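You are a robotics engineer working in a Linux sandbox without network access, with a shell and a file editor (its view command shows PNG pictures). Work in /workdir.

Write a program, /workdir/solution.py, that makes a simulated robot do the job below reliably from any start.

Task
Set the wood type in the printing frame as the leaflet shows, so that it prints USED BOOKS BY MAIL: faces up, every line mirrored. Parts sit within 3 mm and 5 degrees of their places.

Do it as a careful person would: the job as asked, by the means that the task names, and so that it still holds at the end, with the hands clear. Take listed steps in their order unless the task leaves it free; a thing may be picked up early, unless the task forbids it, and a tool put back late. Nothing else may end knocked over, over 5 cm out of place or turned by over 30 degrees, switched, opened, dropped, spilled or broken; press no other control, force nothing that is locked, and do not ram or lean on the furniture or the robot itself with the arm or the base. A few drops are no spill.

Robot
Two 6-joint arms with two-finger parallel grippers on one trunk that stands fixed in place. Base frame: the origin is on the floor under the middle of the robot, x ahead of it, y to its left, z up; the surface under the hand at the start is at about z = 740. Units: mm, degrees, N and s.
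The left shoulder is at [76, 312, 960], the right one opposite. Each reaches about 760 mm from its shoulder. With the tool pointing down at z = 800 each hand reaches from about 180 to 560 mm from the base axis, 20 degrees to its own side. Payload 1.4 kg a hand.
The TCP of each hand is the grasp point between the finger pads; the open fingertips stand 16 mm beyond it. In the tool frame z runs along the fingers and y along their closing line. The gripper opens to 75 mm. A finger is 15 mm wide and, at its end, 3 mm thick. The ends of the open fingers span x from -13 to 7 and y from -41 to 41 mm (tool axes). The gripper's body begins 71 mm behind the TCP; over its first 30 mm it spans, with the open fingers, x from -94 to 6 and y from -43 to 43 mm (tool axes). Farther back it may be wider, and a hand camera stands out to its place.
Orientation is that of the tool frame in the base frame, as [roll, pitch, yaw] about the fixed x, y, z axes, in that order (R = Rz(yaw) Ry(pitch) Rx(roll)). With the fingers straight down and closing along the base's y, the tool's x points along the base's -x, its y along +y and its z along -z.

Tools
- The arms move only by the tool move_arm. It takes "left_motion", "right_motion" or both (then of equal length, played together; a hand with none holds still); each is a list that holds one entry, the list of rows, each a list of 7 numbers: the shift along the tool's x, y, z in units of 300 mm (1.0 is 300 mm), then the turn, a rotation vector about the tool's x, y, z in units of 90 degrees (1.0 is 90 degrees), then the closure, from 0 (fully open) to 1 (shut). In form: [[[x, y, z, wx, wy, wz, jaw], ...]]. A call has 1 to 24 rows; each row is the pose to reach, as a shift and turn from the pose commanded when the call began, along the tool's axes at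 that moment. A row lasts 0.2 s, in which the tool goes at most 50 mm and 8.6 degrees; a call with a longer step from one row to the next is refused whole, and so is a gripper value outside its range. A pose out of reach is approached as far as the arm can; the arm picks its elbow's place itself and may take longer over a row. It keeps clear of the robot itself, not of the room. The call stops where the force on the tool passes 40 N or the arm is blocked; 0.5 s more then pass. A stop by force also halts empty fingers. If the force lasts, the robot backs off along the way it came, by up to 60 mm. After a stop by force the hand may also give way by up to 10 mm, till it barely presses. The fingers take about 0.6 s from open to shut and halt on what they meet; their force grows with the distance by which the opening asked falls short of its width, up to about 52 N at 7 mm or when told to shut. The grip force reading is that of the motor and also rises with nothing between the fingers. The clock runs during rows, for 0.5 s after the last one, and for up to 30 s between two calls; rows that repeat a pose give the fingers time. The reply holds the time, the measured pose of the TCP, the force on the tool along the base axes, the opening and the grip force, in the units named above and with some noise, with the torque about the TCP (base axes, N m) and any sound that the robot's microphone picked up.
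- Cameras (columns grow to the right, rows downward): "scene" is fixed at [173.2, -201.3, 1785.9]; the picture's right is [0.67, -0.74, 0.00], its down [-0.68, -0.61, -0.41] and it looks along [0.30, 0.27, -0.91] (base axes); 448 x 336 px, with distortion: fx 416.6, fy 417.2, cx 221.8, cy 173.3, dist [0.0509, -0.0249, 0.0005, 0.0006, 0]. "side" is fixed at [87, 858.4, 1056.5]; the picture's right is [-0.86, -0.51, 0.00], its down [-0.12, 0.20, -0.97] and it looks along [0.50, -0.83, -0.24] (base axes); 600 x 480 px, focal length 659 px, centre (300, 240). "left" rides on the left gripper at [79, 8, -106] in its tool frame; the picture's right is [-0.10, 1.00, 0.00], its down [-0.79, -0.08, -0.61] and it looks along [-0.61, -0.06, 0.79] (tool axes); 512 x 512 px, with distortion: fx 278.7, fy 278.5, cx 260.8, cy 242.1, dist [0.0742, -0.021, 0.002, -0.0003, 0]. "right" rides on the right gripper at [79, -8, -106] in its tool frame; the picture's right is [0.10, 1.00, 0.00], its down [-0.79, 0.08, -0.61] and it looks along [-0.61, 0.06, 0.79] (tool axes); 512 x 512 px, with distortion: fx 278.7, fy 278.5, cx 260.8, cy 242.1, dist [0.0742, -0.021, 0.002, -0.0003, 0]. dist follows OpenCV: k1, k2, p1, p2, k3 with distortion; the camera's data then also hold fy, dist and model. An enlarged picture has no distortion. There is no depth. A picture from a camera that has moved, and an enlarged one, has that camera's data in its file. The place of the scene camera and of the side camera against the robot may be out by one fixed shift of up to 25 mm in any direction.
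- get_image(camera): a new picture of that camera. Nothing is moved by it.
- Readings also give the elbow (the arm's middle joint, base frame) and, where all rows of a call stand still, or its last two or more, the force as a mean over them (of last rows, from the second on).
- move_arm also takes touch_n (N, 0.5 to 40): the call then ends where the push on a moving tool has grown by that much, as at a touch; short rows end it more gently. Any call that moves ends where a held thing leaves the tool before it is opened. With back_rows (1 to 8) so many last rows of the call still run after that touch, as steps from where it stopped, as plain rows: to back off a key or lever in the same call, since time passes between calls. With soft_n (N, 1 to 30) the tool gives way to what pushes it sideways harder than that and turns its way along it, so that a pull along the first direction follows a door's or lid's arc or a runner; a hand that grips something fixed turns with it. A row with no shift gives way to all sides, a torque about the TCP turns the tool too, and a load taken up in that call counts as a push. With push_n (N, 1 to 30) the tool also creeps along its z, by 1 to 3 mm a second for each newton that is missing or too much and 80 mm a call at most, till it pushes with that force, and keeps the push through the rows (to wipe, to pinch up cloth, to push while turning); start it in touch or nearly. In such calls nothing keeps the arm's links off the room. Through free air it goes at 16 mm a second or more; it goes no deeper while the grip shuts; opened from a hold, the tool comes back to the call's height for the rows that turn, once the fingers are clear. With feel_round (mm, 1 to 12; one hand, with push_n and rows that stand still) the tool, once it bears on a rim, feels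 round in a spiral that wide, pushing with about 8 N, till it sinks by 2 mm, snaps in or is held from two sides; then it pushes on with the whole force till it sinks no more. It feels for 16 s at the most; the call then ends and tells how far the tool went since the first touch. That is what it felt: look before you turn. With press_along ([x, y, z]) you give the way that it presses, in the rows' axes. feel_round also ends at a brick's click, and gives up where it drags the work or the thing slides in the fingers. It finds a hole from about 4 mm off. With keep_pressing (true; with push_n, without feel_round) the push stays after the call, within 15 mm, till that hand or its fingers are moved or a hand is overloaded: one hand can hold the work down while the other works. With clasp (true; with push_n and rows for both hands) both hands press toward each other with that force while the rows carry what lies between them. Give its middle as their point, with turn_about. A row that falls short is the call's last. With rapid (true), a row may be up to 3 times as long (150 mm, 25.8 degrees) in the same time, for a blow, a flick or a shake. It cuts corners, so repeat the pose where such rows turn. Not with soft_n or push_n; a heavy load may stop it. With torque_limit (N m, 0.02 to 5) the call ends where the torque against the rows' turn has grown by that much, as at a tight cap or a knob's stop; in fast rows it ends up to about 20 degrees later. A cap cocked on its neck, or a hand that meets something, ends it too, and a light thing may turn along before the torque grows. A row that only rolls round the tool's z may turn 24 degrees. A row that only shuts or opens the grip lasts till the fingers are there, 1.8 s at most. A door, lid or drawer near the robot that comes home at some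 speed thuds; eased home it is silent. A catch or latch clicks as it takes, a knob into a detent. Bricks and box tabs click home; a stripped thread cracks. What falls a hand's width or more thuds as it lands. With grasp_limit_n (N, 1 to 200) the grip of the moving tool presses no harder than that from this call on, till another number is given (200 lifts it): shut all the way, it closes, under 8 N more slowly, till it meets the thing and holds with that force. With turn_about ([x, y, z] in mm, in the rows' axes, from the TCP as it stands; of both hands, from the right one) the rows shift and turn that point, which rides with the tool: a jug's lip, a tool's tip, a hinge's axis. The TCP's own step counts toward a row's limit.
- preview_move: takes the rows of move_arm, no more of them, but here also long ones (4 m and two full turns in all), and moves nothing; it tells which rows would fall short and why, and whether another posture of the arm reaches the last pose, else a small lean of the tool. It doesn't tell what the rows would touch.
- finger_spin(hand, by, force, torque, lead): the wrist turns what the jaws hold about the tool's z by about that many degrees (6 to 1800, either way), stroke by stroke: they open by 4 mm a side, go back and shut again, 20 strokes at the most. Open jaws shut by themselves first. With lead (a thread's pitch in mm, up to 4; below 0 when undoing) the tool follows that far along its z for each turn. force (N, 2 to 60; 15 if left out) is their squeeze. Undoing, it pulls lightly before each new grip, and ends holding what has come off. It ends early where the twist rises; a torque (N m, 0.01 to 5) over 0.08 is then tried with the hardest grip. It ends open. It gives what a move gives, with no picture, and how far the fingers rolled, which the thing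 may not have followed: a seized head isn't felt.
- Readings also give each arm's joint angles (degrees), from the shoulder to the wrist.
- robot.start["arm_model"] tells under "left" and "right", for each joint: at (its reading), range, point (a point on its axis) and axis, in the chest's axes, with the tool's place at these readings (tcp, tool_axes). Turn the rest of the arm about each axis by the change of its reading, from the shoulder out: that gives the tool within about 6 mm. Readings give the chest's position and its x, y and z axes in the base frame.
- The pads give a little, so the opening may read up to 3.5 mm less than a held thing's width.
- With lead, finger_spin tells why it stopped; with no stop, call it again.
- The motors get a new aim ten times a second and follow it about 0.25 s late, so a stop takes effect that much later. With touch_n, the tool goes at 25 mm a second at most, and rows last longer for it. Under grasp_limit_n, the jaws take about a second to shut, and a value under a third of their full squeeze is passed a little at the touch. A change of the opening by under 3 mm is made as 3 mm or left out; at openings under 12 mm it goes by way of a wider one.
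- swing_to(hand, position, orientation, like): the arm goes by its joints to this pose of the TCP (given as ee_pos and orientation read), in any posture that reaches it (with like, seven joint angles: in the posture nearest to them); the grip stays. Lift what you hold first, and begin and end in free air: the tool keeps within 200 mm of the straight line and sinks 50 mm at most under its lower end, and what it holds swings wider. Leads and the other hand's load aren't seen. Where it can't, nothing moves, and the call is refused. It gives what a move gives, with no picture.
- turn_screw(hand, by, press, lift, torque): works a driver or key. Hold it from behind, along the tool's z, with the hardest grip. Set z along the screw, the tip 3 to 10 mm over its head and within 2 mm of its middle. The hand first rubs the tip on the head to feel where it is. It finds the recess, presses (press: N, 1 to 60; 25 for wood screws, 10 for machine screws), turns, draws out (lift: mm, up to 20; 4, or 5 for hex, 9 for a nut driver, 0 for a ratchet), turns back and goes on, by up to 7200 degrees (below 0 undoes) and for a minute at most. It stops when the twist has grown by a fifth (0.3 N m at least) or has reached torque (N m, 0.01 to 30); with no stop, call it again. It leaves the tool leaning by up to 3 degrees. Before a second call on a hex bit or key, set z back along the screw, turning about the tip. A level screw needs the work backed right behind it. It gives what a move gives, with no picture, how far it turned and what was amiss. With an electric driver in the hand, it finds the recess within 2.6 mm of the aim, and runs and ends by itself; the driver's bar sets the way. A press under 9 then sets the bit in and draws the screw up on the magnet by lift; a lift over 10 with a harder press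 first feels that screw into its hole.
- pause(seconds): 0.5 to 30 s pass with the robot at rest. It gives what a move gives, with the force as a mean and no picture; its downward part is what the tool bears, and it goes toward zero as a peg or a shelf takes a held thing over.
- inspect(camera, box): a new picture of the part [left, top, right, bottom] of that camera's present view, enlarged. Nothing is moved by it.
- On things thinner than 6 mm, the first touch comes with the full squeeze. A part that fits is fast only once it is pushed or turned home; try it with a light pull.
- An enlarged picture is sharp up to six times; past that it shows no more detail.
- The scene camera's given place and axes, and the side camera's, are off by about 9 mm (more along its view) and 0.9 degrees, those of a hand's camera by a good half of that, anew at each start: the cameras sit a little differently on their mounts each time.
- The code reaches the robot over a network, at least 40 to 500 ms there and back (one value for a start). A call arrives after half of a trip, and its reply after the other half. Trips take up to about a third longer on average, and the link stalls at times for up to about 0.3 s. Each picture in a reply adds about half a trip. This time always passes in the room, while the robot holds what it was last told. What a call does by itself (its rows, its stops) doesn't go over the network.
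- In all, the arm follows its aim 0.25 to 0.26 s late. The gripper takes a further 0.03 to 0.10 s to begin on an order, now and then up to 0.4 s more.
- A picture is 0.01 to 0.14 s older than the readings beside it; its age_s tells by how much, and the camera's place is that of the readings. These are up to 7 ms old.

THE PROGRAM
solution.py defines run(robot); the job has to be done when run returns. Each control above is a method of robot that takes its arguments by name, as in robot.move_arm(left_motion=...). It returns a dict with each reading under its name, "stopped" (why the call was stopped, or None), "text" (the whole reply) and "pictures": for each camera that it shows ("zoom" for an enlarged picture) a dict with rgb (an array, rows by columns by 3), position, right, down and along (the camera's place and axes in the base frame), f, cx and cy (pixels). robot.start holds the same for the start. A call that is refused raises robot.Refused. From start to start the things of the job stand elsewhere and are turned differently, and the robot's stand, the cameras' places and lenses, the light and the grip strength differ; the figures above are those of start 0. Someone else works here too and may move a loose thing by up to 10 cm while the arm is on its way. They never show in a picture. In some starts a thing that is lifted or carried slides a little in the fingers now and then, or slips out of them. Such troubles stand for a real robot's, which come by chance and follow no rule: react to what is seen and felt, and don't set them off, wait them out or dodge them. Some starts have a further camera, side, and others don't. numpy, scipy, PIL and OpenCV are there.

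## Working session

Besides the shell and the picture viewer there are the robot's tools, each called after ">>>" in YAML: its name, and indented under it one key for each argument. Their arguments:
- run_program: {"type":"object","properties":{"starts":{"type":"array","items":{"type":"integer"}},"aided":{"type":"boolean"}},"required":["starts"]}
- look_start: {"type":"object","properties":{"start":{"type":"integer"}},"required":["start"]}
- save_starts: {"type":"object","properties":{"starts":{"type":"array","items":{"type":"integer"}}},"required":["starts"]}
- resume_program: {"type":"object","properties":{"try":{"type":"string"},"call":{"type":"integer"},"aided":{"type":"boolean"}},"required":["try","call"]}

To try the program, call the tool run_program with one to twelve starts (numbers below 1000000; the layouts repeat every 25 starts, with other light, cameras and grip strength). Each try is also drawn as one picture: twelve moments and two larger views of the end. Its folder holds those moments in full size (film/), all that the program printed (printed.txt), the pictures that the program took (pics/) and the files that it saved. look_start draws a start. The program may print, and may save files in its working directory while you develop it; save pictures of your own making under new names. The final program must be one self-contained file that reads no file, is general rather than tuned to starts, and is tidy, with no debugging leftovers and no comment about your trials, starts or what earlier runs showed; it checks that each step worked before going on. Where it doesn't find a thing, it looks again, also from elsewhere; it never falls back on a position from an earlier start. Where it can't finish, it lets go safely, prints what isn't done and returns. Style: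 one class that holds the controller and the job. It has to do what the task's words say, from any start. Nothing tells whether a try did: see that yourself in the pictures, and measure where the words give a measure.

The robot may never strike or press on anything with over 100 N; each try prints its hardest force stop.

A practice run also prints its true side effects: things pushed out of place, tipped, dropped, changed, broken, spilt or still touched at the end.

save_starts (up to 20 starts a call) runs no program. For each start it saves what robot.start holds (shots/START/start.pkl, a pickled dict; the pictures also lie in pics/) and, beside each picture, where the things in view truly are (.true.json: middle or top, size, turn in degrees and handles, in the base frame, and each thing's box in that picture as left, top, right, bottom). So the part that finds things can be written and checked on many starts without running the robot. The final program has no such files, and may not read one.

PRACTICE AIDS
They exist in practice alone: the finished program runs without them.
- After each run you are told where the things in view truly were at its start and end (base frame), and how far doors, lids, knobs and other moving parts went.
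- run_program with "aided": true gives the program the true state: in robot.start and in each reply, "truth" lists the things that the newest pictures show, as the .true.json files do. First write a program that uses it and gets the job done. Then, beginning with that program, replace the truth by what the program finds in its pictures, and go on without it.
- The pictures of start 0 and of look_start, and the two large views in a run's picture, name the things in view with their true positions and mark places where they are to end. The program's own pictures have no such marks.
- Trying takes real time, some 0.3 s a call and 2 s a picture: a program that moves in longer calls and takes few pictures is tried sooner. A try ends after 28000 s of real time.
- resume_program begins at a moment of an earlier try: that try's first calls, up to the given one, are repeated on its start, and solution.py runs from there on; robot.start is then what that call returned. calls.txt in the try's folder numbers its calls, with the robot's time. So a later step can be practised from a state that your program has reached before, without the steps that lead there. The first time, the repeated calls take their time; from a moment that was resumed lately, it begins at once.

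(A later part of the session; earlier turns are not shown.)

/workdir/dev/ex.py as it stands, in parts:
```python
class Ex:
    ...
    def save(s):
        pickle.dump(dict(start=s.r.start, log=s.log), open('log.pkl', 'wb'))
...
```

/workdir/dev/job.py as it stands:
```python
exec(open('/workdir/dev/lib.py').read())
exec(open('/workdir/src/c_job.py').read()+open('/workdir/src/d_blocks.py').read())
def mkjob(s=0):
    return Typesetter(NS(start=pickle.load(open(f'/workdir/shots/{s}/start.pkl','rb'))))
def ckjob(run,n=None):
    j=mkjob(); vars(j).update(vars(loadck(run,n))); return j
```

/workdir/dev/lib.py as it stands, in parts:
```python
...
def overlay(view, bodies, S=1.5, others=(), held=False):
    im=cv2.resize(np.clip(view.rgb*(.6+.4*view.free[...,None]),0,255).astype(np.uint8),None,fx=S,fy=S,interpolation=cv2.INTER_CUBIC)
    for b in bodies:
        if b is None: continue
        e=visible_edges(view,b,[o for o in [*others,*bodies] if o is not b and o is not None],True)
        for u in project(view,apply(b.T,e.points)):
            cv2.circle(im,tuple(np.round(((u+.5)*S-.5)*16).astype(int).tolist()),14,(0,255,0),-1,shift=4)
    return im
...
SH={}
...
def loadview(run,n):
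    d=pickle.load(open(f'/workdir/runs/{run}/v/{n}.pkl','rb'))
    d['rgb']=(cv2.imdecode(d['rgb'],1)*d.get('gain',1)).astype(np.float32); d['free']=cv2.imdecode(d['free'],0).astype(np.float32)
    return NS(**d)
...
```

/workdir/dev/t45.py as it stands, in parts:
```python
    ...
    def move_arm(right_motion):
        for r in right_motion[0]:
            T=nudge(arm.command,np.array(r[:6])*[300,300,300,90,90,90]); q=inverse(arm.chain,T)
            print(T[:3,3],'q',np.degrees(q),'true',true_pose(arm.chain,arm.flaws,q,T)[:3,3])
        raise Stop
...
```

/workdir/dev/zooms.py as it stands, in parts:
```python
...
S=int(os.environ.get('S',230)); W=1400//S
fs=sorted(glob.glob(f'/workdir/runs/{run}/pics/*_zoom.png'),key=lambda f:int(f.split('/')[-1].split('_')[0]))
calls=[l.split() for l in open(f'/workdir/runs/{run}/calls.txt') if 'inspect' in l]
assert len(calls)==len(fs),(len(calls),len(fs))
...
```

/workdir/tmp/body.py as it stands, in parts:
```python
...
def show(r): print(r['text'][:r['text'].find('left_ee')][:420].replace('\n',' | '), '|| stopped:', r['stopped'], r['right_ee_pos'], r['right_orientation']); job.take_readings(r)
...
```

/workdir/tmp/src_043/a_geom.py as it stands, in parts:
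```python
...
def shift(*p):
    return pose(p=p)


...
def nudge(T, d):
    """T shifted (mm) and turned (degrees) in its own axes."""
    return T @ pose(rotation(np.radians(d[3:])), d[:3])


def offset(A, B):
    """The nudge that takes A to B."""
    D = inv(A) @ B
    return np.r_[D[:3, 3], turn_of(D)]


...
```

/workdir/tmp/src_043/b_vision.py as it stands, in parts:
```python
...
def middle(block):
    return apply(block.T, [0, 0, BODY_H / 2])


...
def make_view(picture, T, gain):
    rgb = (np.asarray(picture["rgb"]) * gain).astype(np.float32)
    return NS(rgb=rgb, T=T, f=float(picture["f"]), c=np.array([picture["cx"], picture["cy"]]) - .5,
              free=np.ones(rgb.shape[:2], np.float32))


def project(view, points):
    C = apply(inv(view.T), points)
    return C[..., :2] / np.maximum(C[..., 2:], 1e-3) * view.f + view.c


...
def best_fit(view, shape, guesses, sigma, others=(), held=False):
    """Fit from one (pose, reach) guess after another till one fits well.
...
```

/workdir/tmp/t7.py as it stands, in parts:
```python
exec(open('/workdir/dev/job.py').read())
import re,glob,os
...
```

View /workdir/tmp/show.png

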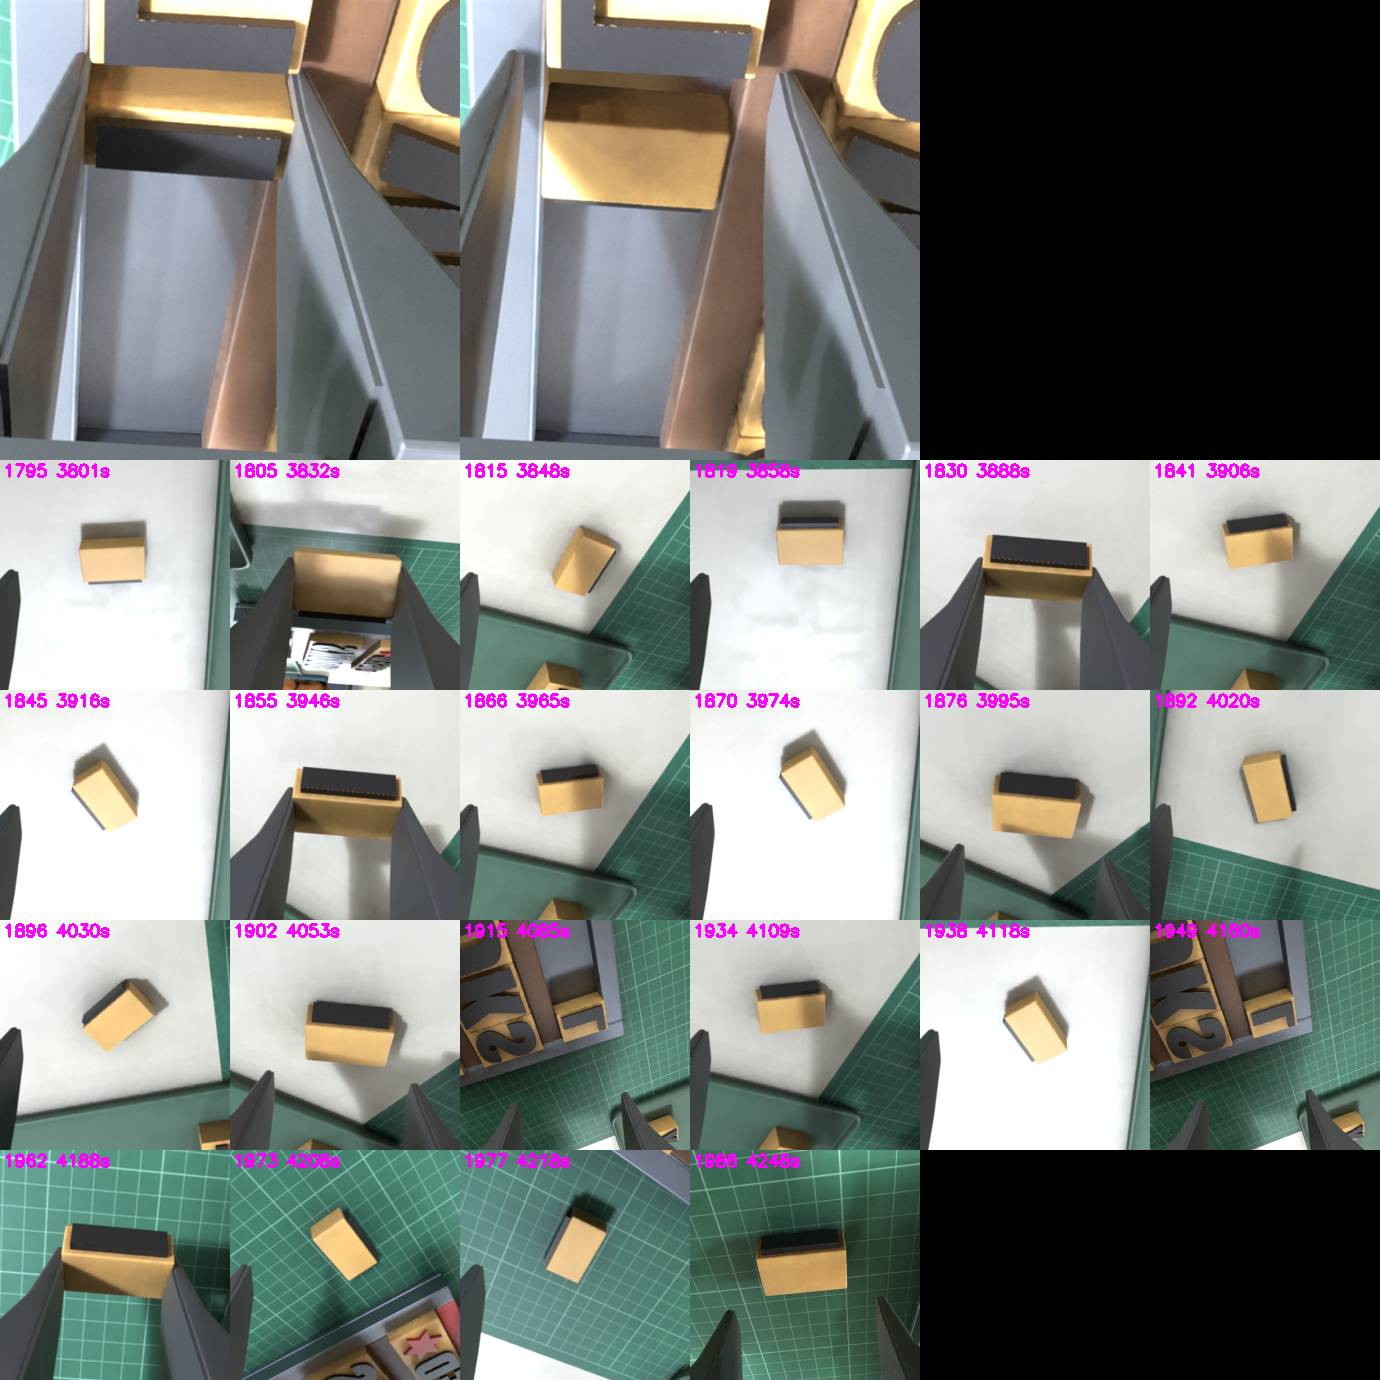

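```bash
cd /workdir && cat runs/045_start21/pics/601_zoom.json | head -c 600; cat > dev/t47.py <<'EOF'
exec(open('/workdir/dev/job.py').read())
import json
from PIL import Image
job=ckjob('044_start21',541); arm=job.arms['right']
def pic(f):
    d=json.load(open(f[:-3]+'json')); d['rgb']=np.array(Image.open(f).convert('RGB')); return d
def zoom(run,call):
    fs=sorted(glob.glob(f'/workdir/runs/{run}/pics/*_zoom.png'),key=lambda f:int(f.split('/')[-1].split('_')[0]))
    calls=[int(l.split()[0]) for l in open(f'/workdir/runs/{run}/calls.txt') if 'inspect' in l]
    return fs[calls.index(call)]
ref=loadview('044_start21',553); ims=[]
Fr=max((f for f in ref.fits if f[0] is None),key=lambda f:f[4])[3]; Ir=max((f for f in ref.fits if f[0]=='I'),key=lambda f:f[4])[3]
for f in (zoom('044_start21',553),zoom('044_start21',555),zoom('043_start21',546),zoom('043_start21',679),'/workdir/runs/045_start21/pics/601_zoom.png'):
    p=pic(f); v=make_view(p,ref.T,job.gains['right'])
    F=best_fit(v,job.frame.shape,[(Fr@shift(x,y,0),3) for x in (0,-3,3) for y in (0,2,-2)],[4,4,3,2,2,2],[NS(shape=SH['I',36],T=Ir)])
    best=max((fit(v,SH['I',36],nudge(Ir,[0,0,dz,0,sw,0]),[3,1,3,1,8,1],2.5,[F],True) for sw in (0,8,-8,16,-16) for dz in (0,3,-3)),key=lambda b:b.score)
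    print(f[-30:],round(F.score,2),round(best.score,2),offset(F.T@shift(job.slots[12].x,job.slots[12].y,FLOOR),best.T),'in hand',offset(Ir,best.T))
    im=overlay(v,[best],1,[F]); c=project(v,middle(best)).astype(int); r=int(35*v.f/140); ims.append(cv2.resize(im[max(0,c[1]-r):c[1]+r,max(0,c[0]-r):c[0]+r],(460,460)))
ims.append(ims[0]*0)
Image.fromarray(np.vstack([np.hstack(ims[:3]),np.hstack(ims[3:])])).save('/workdir/tmp/show.png')
EOF
python3 dev/t47.py
```

```text
{"position": [251.7, -137.6, 875.1], "right": [-0.3286, 0.9429, 0.0551], "down": [0.705, 0.206, 0.6786], "along": [0.6284, 0.2619, -0.7325], "f": 957.3, "cx": 207.8, "cy": 178.8, "age_s": 0.129}/044_start21/pics/604_zoom.png 0.56 0.94 [ 6.8  -0.48  5.73  0.91 -1.95 -0.51] in hand [ 0.9  -0.05  0.26 -0.07 -2.64  0.01]
/044_start21/pics/606_zoom.png 0.54 0.96 [ 4.79 -0.51  5.71  0.76 -2.55 -0.31] in hand [ 0.75 -0.    0.14  0.03 -2.01  0.07]
/043_start21/pics/598_zoom.png 0.52 0.96 [ 6.44 -0.5   6.17  0.65 10.01  0.62] in hand [-0.62 -0.02  0.9   0.    8.92  0.03]
/043_start21/pics/736_zoom.png 0.54 0.87 [ 9.15 -0.35  6.42  0.82  0.49 -0.28] in hand [-0.27 -0.01  0.52  0.04  0.05 -0.18]
/045_start21/pics/601_zoom.png 0.35 0.94 [ 5.6  -0.28  5.83  1.17 -2.45  0.13] in hand [ 1.55 -0.04  1.09  0.12 -1.94 -0.23]
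```

View /workdir/tmp/show.png

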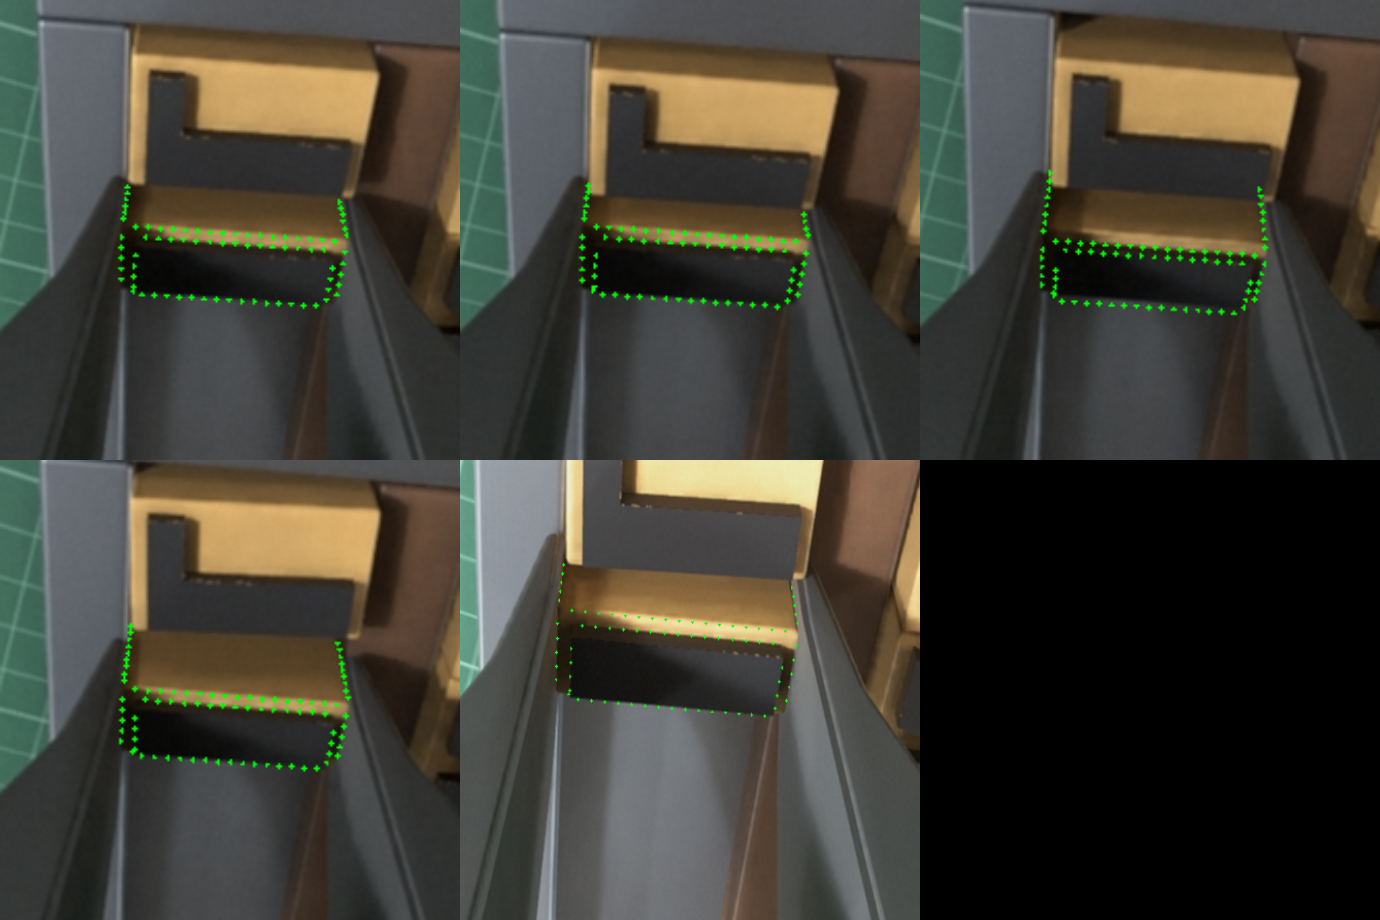

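```bash
cd /workdir && cat > solution.py <<'EOF'
import numpy as np
def run(robot):
    def tell(r, w): print(w, r['right_ee_pos'], r['right_orientation'], 'F', r['right_wrist_force'], r['right_wrist_torque'], r['right_width'], r['right_gripper_force'])
    box = [200, 190, 350, 340]
    tell(robot.move_arm(right_motion=[[[0, 0, 0, 0, 0, 0, 1]] * 3], grasp_limit_n=1), 'ease')
    robot.inspect(camera='right', box=box)
    tell(robot.move_arm(right_motion=[[[0, 0, 0, 0, 0, 0, 1 - 39 / 75]]]), 'open')
    robot.inspect(camera='right', box=box)
EOF
cat > dev/last.py <<'EOF'
import cv2,glob,sys,numpy as np
rows=[]
for run in sys.argv[2:]:
    fs=sorted(glob.glob(f'/workdir/runs/{run}/pics/*zoom.png'),key=lambda f:int(f.split('/')[-1].split('_')[0]))
    rows+=[cv2.resize(np.clip(cv2.imread(f)*1.3,0,255).astype(np.uint8),(280,280),interpolation=cv2.INTER_AREA) for f in fs[-int(sys.argv[1]):]]
W=min(5,len(rows))
while len(rows)%W: rows.append(rows[0]*0)
cv2.imwrite('/workdir/tmp/show.png',np.vstack([np.hstack(rows[i:i+W]) for i in range(0,len(rows),W)]))
EOF
```

```text
(no output)
```

>>> resume_program:
  try: "runs/043_start21"
  call: 547

```text
start 21: the program ran to its end; ended at 1032 s after 4 calls; force stops 0; side effects: type chase is still touched; picture: runs/047_start21/film.png
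truly, at the start (base frame, mm): printing frame middle [540.0, -45.0, 749.0], turned 13.0 degrees; star block middle [635.0, 270.0, 756.0], turned -89.0 degrees; letter u block middle [529.0, 293.0, 756.0], turned -102.0 degrees; letter s block middle [475.0, 198.0, 756.0], turned -90.0 degrees; letter e block middle [555.0, 342.0, 756.0], turned -88.0 degrees; letter d block middle [475.0, -310.0, 756.0], turned -89.0 degrees; star block middle [635.0, -238.0, 756.0], turned -89.0 degrees; large letter b block middle [475.0, 342.0, 756.0], turned -87.0 degrees; large letter o block middle [555.0, -238.0, 756.0], turned -94.0 degrees; large letter o block middle [555.0, 198.0, 756.0], turned -95.0 degrees; large letter k block middle [475.0, -382.0, 756.0], turned -86.0 degrees; large letter s block middle [635.0, 342.0, 756.0], turned -89.0 degrees; letter b block middle [475.0, 270.0, 756.0], turned -87.0 degrees; letter y block middle [475.0, -238.0, 756.0], turned -92.0 degrees; blank block middle [555.0, -310.0, 754.0], turned -89.0 degrees; letter m block middle [635.0, 198.0, 756.0], turned -93.0 degrees
truly, at the end (base frame, mm): printing frame middle [374.0, -43.0, 749.0], turned 14.0 degrees; star block middle [295.0, -3.0, 758.0], turned -166.0 degrees; letter u block middle [394.0, 22.0, 758.0], turned 14.0 degrees; letter s block middle [369.0, 16.0, 758.0], turned 14.0 degrees; letter e block middle [347.0, 10.0, 758.0], turned 14.0 degrees; letter d block middle [324.0, 4.0, 758.0], turned 14.0 degrees; star block middle [424.0, 30.0, 758.0], turned -166.0 degrees; large letter b block middle [438.0, -27.0, 758.0], turned 15.0 degrees; large letter o block middle [371.0, -44.0, 758.0], turned -166.0 degrees; large letter o block middle [405.0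, -35.0, 758.0], turned -166.0 degrees; large letter k block middle [338.0, -53.0, 758.0], turned 14.0 degrees; large letter s block middle [308.0, -60.0, 758.0], turned 14.0 degrees; letter b block middle [475.0, 270.0, 756.0], turned -87.0 degrees; letter y block middle [475.0, -238.0, 756.0], turned -92.0 degrees; blank block middle [555.0, -310.0, 754.0], turned -89.0 degrees; letter m block middle [635.0, 198.0, 756.0], turned -93.0 degrees
ease [333.6, -104.4, 777.3] [176.6, 4.8, -166.8] F [1.7, 1.2, -0.4] [-0.01, 0.02, -0.01] 35.9 5.3
open [332.5, -104.6, 777.3] [176.7, 4.5, -167.0] F [1.1, 0.6, 0.9] [-0.02, 0.0, -0.01] 36.7 0.1
```

```bash
cd /workdir && python3 dev/last.py 2 047_start21
```

```text
(no output)
```

View /workdir/tmp/show.png

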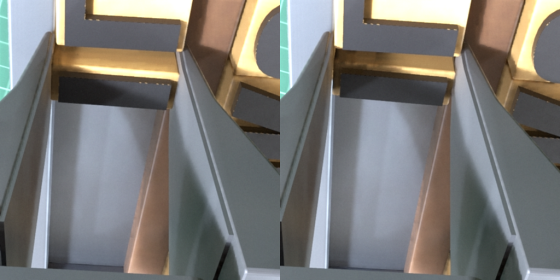

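```bash
cd /workdir && wc -l src/*.py && cat dev/build.sh && sed -n 1,330p src/d_blocks.py
```

```text
  181 src/a_geom.py
  534 src/b_vision.py
  470 src/c_job.py
  654 src/d_blocks.py
 1839 total
#!/bin/bash
# build.sh [final | dev "python body" [run call]]
cd /workdir
cat src/a_geom.py src/b_vision.py src/c_job.py src/d_blocks.py > solution.py
if [ "$1" = dev ]; then
  cat dev/harness.py >> solution.py
  if [ -n "$3" ]; then echo "RESUME=('/workdir/runs/$3',$4)" >> solution.py; else echo "RESUME=None" >> solution.py; fi
  echo "def dev_main(job):" >> solution.py
  echo "${2:-job.work()}" | sed 's/^/    /' >> solution.py
fi
python3 -c "import ast;ast.parse(open('solution.py').read())"

    # ------------------------------------------------------------ finding the blocks

    def obstacles(self, but=None):
        return [self.frame, *without(self.loose, but)]

    def known_blocks(self):
        filled = [slot for slot in self.slots if slot.seat is not None]
        return self.loose + [NS(shape=slot.shape, T=self.frame.T @ slot.seat) for slot in filled]

    def missing(self):
        """The shapes of the blocks that are neither set nor known to lie anywhere."""
        wanted = [slot.shape for slot in self.slots if slot.seat is None]
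        for block in self.loose:
            wanted = without(wanted, block.shape)
        return wanted

    def on_frame(self, point, margin):
        return (np.abs(apply(inv(self.frame.T), point)[:2]) < np.array([97, 91]) + margin).all()

    def unknown_wood(self, view, centre, half):
        for known in self.known_blocks():
            blank_block(view, known)
        return sorted((point for point in wood_patches(view, centre, half)
                       if point[0] > BEAM_FRONT - 30 and not self.on_frame(point, 0)
                       and min(norm((point - arm.chain.points[0])[:2]) for arm in self.arms.values()) < 680),
                      key=lambda point: point[0] + abs(point[1]) / 3)

    def admit(self, block):
        """Add a block to the loose ones, unless one is known at its place. One in its slot is to be pressed."""
        if not block.shape.glyph and block.T[2, 2] < 0:
            block.T = block.T @ pose(about("x", 180), [0, 0, BODY_H])
        if block.shape.letter in SYMMETRIC and block.T[:3, 1] @ (self.frame.T[:3, 1] + [0, 0, .3]) < 0:
            block.T = block.T @ pose(about("z", 180))
        if any(norm(middle(block) - middle(known)) < 12 for known in self.known_blocks()):
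            return
        for slot in self.due():
            miss = offset(self.frame.T @ shift(slot.x + 4, slot.y, FLOOR), block.T)
            if slot.shape is block.shape and slot.presses < 2 and (np.abs(miss) < [10, 5, 8, 10, 10, 5]).all():
                return self.note_seat(slot, np.array([miss[0] + 4, 0, 4, 0, 0, 0]))
        self.loose.append(block)

    def identify(self, view, point, least, blank):
        """Note the block that stands face up at point, if it is one of those missing and fits at least that well."""
        options = [(shape, about("z", yaw)) for shape in distinct(self.missing()) for yaw in range(0, 360, 9)
                   if shape.glyph or blank]
        found = options and recognise(view, point + [0, 0, 2], 20, options, self.obstacles())
        if found and found.score > least and in_full_view(view, found):
            self.admit(found)

    def scan(self, name, centre, half, least, blank):
        """Identify the blocks that a camera shows within half of centre. Gives the places of the wood that is left.

        Any block that has tipped over looks much like the blank, which is therefore only sought if blank is true.
        """
        patches = self.unknown_wood(self.look(name, centre, half), centre, half) if self.missing() else []
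        while patches and self.missing():
            group = [point for point in patches if norm(point - patches[0]) < 118]
            aim = (np.min(group, 0) + np.max(group, 0)) / 2
            view = self.look(name, aim + [0, 0, BODY_H], 95)
            tried = []
            for _ in range(14):
                fresh = [point for point in self.unknown_wood(view, aim, 95) if norm(point - aim) < 80
                         and all(norm(point - other) > 8 for other in tried)]
                if not fresh:
                    break
                tried.append(fresh[0])
                self.identify(view, fresh[0], least, blank)
            patches = [point for point in patches[1:] if norm(point - aim) > 65]
        return self.unknown_wood(self.look(name, centre, half), centre, half) if self.missing() else []

    def side_views(self, arm, centre):
        """Up to four poses from which the hand's camera sees centre from different sides."""
        postures = self.viewpoints(arm, centre, (230,), (30, 12))
        options = [(T, (apply(T, arm.eye[:3, 3]) - centre) / 230) for T in postures]
        options = [(T, way) for T, way in options if way[2] > .72]
        chosen = set(most_unlike(np.array([way for _, way in options]), 4)) if options else ()
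        return sorted((options[k][0] for k in chosen), key=lambda T: inverse(arm.chain, T)[5])

    def examine(self, point):
        """Look at a place from several sides, and note the missing block that lies there, however it leans."""
        centre = np.r_[point[:2], self.table + 26]
        arm = self.arms["left" if centre[1] > 0 else "right"]
        postures = self.side_views(arm, centre)
        if len(postures) < 2 or abs(centre[1]) > CLUTTER_Y:
            return
        self.grip(arm, 75)
        views = []
        for T in postures:
            self.travel(arm, T, 100)
            view = self.look(arm.name, centre, 75)
            for block in self.loose:
                blank_block(view, block)
            view.bodies = [fit(view, self.frame.shape, self.frame.T, [4, 4, 3, .5, .5, 1], 6)]
            views.append(view)
        found = recognise_leaning(views, centre, 25, distinct(self.missing()))
        if found:
            self.admit(found)

    def rummage(self, points, examined):
        """Examine places that are not accounted for, as long as a block is missing."""
        for point in points:
            known = examined + [middle(block) for block in self.loose]
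            if self.missing() and all(norm((point - other)[:2]) > 22 for other in known):
                examined.append(point)
                self.examine(point)

    def still_there(self, block):
        view = self.look("scene", middle(block), 60)
        found = fit(view, block.shape, block.T, [5, 5, 3, 1, 1, 5], 4, self.obstacles(block))
        return found.score > .65 and norm(middle(found) - middle(block)) < 10

    def survey(self):
        """Find all loose blocks: where they lay, from above, on the frame, with the hands, then less strictly."""
        table_middle, untouched, examined = np.array([TABLE_X, 0, self.table]), not self.homes, []
        self.park()
        self.find_spots(self.look("scene", table_middle, 420))
        self.loose = [block for block in self.loose if self.still_there(block)]
        left_over = self.scan("scene", table_middle, 600, .78, untouched)
        if self.missing() and not untouched:
            view = self.look("scene", self.frame.T[:3, 3], 160)
            for block in self.loose:
                blank_block(view, block)
            frame = fit(view, self.frame.shape, self.frame.T, [4, 4, 3, 1, 1, 1], 5)
            self.rummage(left_over + odd_points(view, frame, self.searched), examined)
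        for arm, (x, y) in product(self.arms.values(), ((330, 60), (560, 80), (590, 290), (560, 450), (330, 300))):
            centre = np.array([x, y * arm.side, self.table])
            if self.missing() and self.face(arm, centre, (330, 270)):
                left_over += self.scan(arm.name, centre, 190, .72, untouched)
        self.rummage(left_over, examined)
        self.searched += examined
        self.park()
        self.scan("scene", table_middle, 600, .6, True)
        self.homes = self.homes or [middle(block) for block in self.loose]

    def find_spots(self, view):
        """List places to put a block down, with how uneven the table looks there."""
        self.spots = []
        for x, y in product(range(230, 520, 47), range(-282, 283, 47)):
            place = np.array([x, y, self.table])
            image, valid = rectify(view, place, 38, 3)
            colours = chroma(cv2.blur(image, (3, 3))).reshape(-1, 2)
            self.spots.append(NS(place=place, doubt=12 * colours.std(0).sum() + 3 * (not valid.all())))

    def sight(self, arm, block):
        """Measure anew where a loose block lies. False if it is turned otherwise than was thought."""
        foot = np.r_[middle(block)[:2], apply(block.T, block.shape.corners)[:, 2].min()]
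        view, others = self.look(arm.name, middle(block), 60), self.obstacles(block)
        best = fit(view, block.shape, block.T, [4, 4, 3, 3, 3, 3], 4, others)
        for end in (0,) if block.shape.letter in SYMMETRIC or tilt_of(block.T) > 60 else (0, 180):
            options = [(block.shape, about("z", turn) @ block.T[:3, :3] @ about("z", end)) for turn in (-8, 0, 8)]
            found = recognise(view, foot, 18, options, others)
            if found and found.score > best.score + (.04 if end else -.04):
                best = found
        if best.score < .6:
            self.loose = without(self.loose, block)
            raise RuntimeError(f"the {block.shape.name} block is no longer where it lay")
        turned, block.T = norm(offset(block.T, best.T)[3:]), best.T
        if tilt_of(block.T) < 4:
            block.T = pose(about("z", yaw_of(block.T)), block.T[:3, 3])
        return turned < 15

    # ------------------------------------------------------------ planning

    def grip_key(self, shape, arm, hold):
        return shape.name, arm.name, *np.round(hold[1, :3])

    def distrust(self, shape, arm, hold):
        """The cost of trying a grip again: small after one failure, then growing fast."""
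        return self.bad_grips[self.grip_key(shape, arm, hold)] ** 2

    def table_cost(self, arm, T):
        """How hard it is for the hand to come down to T."""
        return 2 * self.strain(arm, T, shift(0, 0, HOVER) @ T)

    def grips(self, block, deepest):
        """The ways in which a hand can take a block, with its fingertips at most deepest under its top.

        The fingers shut square to two of its faces, or else level across a block that leans.
        """
        size, slopes = np.array([block.shape.width, block.shape.depth, BODY_H]), np.abs(block.T[2, :3])
        closings = [(axis, False) for axis in range(3) if slopes[axis] < .6]
        closings += [(axis, True) for axis in range(2) if .1 < slopes[axis] < .4]
        others, ways = self.obstacles(block), []
        for (axis, level), sign, tilt in product(closings, (1, -1), (0, 10, -10, 20, -20, 28, -28, 36)):
            stance = righted(block, axis) if level else block.T
            y = sign * stance[:3, axis]
            x = np.cross(y, [0, 0, 1]) / norm(y[:2])
            width = TYPE_H if axis == 2 and block.shape.glyph else size[axis] + 8 * level * slopes[axis]
            base = pose(np.c_[x, y, np.cross(x, y)], apply(stance, [0, 0, (width if axis == 2 else BODY_H) / 2]))
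            up = base[:3, 2] @ stance[:3, :3]
            top = (size / 2 / np.maximum(np.abs(up), 1e-6)).min()
            peak = apply(inv(base) @ stance, np.sign(up) * size / 2 + [0, 0, BODY_H / 2]) * (np.abs(up).max() < .97)
            spots = [(0, top)] + [(peak[0] / 2, (top + peak[2]) / 2)] * bool(peak.any())
            direct = axis == 1 and not level and abs(tilt) <= 20 and tilt_of(block.T) < 14
            for (along, height), bite, slack in product(spots, (min(deepest, 2 * top - 5), 9, 6.5), (8, 5, 3)):
                T = base @ pinch_pose(downward(0, tilt), [along, 0], height - bite)
                if not self.clash(T, width + 2 * slack, others):
                    hold = inv(T) @ block.T
                    cost = abs(tilt) / 8 + (8 - slack) / 3 + (bite < 9) + 2 * (bool(along) + level) + 5 * slopes[axis]
                    for arm in self.arms.values():
                        effort = self.table_cost(arm, T) + self.distrust(block.shape, arm, hold)
                        ways.append(NS(arm=arm, hold=hold, width=width, slack=slack, cost=cost + effort, direct=direct))
                    break
        return sorted((way for way in ways if way.cost < np.inf), key=lambda way: way.cost)

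    def hooked(self, slot, side, x, inside, z, tilt):
        """A block's pose in the frame: tilted toward one long wall of its row, its low edge inside of it and at z."""
        edge = slot.y + side * ((slot.shape.depth + PLAY) / 2 - inside)
        return shift(x, edge, z) @ pose(about("x", -side * tilt)) @ shift(0, -side * slot.shape.depth / 2, 0)

    def slot_strain(self, arm, hold, slot, side):
        stages = (FLOOR, 0), (RIM, HOOK_TILT), (TRANSIT, HOOK_TILT)
        seats = [self.hooked(slot, side, slot.x, 0, z, tilt) for z, tilt in stages]
        return self.strain(arm, *(self.frame.T @ T @ inv(hold) for T in seats))

    def slot_cost(self, arm, hold, slot):
        return 3 * min(self.slot_strain(arm, hold, slot, side) for side in (-1, 1))

    def slot_grips(self, slot):
        """The best grips with which a hand can set a block into slot."""
        ways = []
        for arm, yaw, tilt in product(self.arms.values(), (0, 180), (0, 10, -10, 20, -20)):
            hold = inv(pinch_pose(downward(yaw, tilt), [0, 0], BODY_H - BITE))
            cost = abs(tilt) / 8 + self.slot_cost(arm, hold, slot) + self.distrust(slot.shape, arm, hold)
            ways.append(NS(arm=arm, hold=hold, cost=cost))
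        return sorted((way for way in ways if way.cost < np.inf), key=lambda way: way.cost)[:6]

    def resting_poses(self, block, hold):
        """Poses of a held block on the free spots of the table, as upright as the hand's tilt allows."""
        tilt = min(range(-28, 37), key=lambda tilt: tilt_of(pose(downward(0, tilt)) @ hold) + abs(tilt) / 50)
        askew = tilt_of(pose(downward(0, tilt)) @ hold)
        points = np.vstack([apply(hold, block.shape.corners), finger_points(0, 1)])
        others = [middle(b) for b in self.loose if b is not block]
        for spot in self.spots:
            if not self.on_frame(spot.place, 52) and all(norm(spot.place - other) > 75 for other in others):
                cost = spot.doubt + askew / 3 + 6 * any(norm(spot.place - home) < 105 for home in self.homes)
                cost += 2 * sum(norm(spot.place - bad) < 60 for bad in self.bad_spots)
                for yaw in range(0, 360, 30):
                    R = downward(yaw, tilt)
                    place = spot.place - np.r_[(R @ hold[:3, 3])[:2], (points @ R.T)[:, 2].min()]
                    yield NS(T=pose(R, place) @ hold, cost=cost)

    def best_rest(self, block, way, slot):
        """Where to put a block down that is held this way, so that it can best be taken up for slot."""
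        onward = self.slot_grips(slot) if slot else []
        best = NS(T=None, cost=np.inf)
        rests = list(self.resting_poses(block, way.hold))
        for rest in rests:
            rest.cost += (norm(rest.T[:2, 3] - block.T[:2, 3]) + norm(rest.T[:2, 3] - self.frame.T[:2, 3])) / 400
        for rest in sorted(rests, key=lambda rest: rest.cost):
            if rest.cost > best.cost:
                break
            rest.cost += self.table_cost(way.arm, rest.T @ inv(way.hold))
            if rest.cost < best.cost and onward and tilt_of(rest.T) < 30:
                rest.cost += min(12, *(then.cost + self.table_cost(then.arm, self.on_table(rest.T) @ inv(then.hold))
                                       + .3 * (then.arm is not way.arm) for then in onward))
            best = min(best, rest, key=lambda option: option.cost)
        return best

    def plan(self, block, slot):
        """The grip for a block's next move, and where it is put down if it cannot go straight into slot."""
        best = NS(cost=np.inf, way=None, rest=None)
        for way in self.grips(block, BITE) if slot else ():
            cost = way.cost + self.slot_cost(way.arm, way.hold, slot) if way.direct else np.inf
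            if cost < best.cost:
                best = NS(cost=cost, way=way, rest=None)
        for way in self.grips(block, BITE + 4) if best.cost > 3 else ():
            if way.cost + 3 < best.cost:
                rest = self.best_rest(block, way, slot)
                if way.cost + 3 + rest.cost < best.cost:
                    best = NS(cost=way.cost + 3 + rest.cost, way=way, rest=rest.T)
        return best

    # ------------------------------------------------------------ handling the blocks

    def lower(self, arm, goal):
        """Sink to goal, unless something is in the way."""
        self.drive(arm, [goal @ shift(0, 0, -14), goal], 12, free=False)
        if self.hand(arm)[2, 3] - goal[2, 3] > 5:
            raise RuntimeError(f"something is under the {arm.name} hand")

    def rise(self, arm):
        self.drive(arm, [self.lifted(arm, shift(0, 0, 3) @ self.hand(arm))], 14)

    def holding(self, arm):
        return arm.block is not None and abs(arm.opening + 1 - arm.width) < 3.5

    def release(self, arm, slack):
        self.grip(arm, arm.width + 2 * slack)
        arm.block = None
        self.rise(arm)

    def measure_hold(self, arm, view, others):
        """Measure how the block sits between the fingers; it may have slid or swung. False if it does not show."""
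        if not self.holding(arm):
            raise RuntimeError(f"the {arm.block.shape.name} block has slipped from the fingers")
        across = np.abs(arm.hold[1, :3]) > .7
        sigma = np.r_[np.where(across, 1.5, 4), np.where(across, 6, 1.5)]
        hand = self.hand(arm)
        guesses = [(hand @ arm.hold, 1)]
        for slide, swing in product((0, 4, -4, 8, 12), (0, 12, -12)):
            swung = shift(0, 0, 12) @ pose(about("y", swing)) @ shift(0, 0, -12)
            guesses.append((shift(0, 0, -slide) @ hand @ swung @ arm.hold, 3.5))
        best = best_fit(view, arm.block.shape, guesses, sigma, others, held=True)
        if best.score > .5:
            arm.hold, arm.block.T = inv(hand) @ best.T, best.T
        return best.score > .5

    def pick(self, block, way):
        """Take a block up. False if the close look calls for another plan."""
        arm = way.arm
        self.grip(arm, way.width + 2 * way.slack)
        self.travel(arm, shift(0, 0, HOVER) @ block.T @ inv(way.hold), 3)
        for _ in range(5):
            if not self.sight(arm, block):
                return False
            goal = block.T @ inv(way.hold)
            if not self.reaches(arm, goal) and self.grips(block, BITE):
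                return False
            miss = offset(shift(0, 0, HOVER) @ goal, self.hand(arm))
            if norm(miss[:2]) < 1 + way.slack / 5 and abs(miss[2]) < 6 and norm(miss[3:]) < 2.5:
                break
            self.move(arm, [shift(0, 0, HOVER) @ goal], 1.2)
        if self.clash(goal, way.width + 2 * way.slack, self.obstacles(block)) > 4:
            return False
        self.lower(arm, goal)
        self.move(arm, [goal], 1.5, 12)
        self.grip(arm, 0, GRIP_N)
        arm.block, arm.width, arm.hold = block, way.width, way.hold
```

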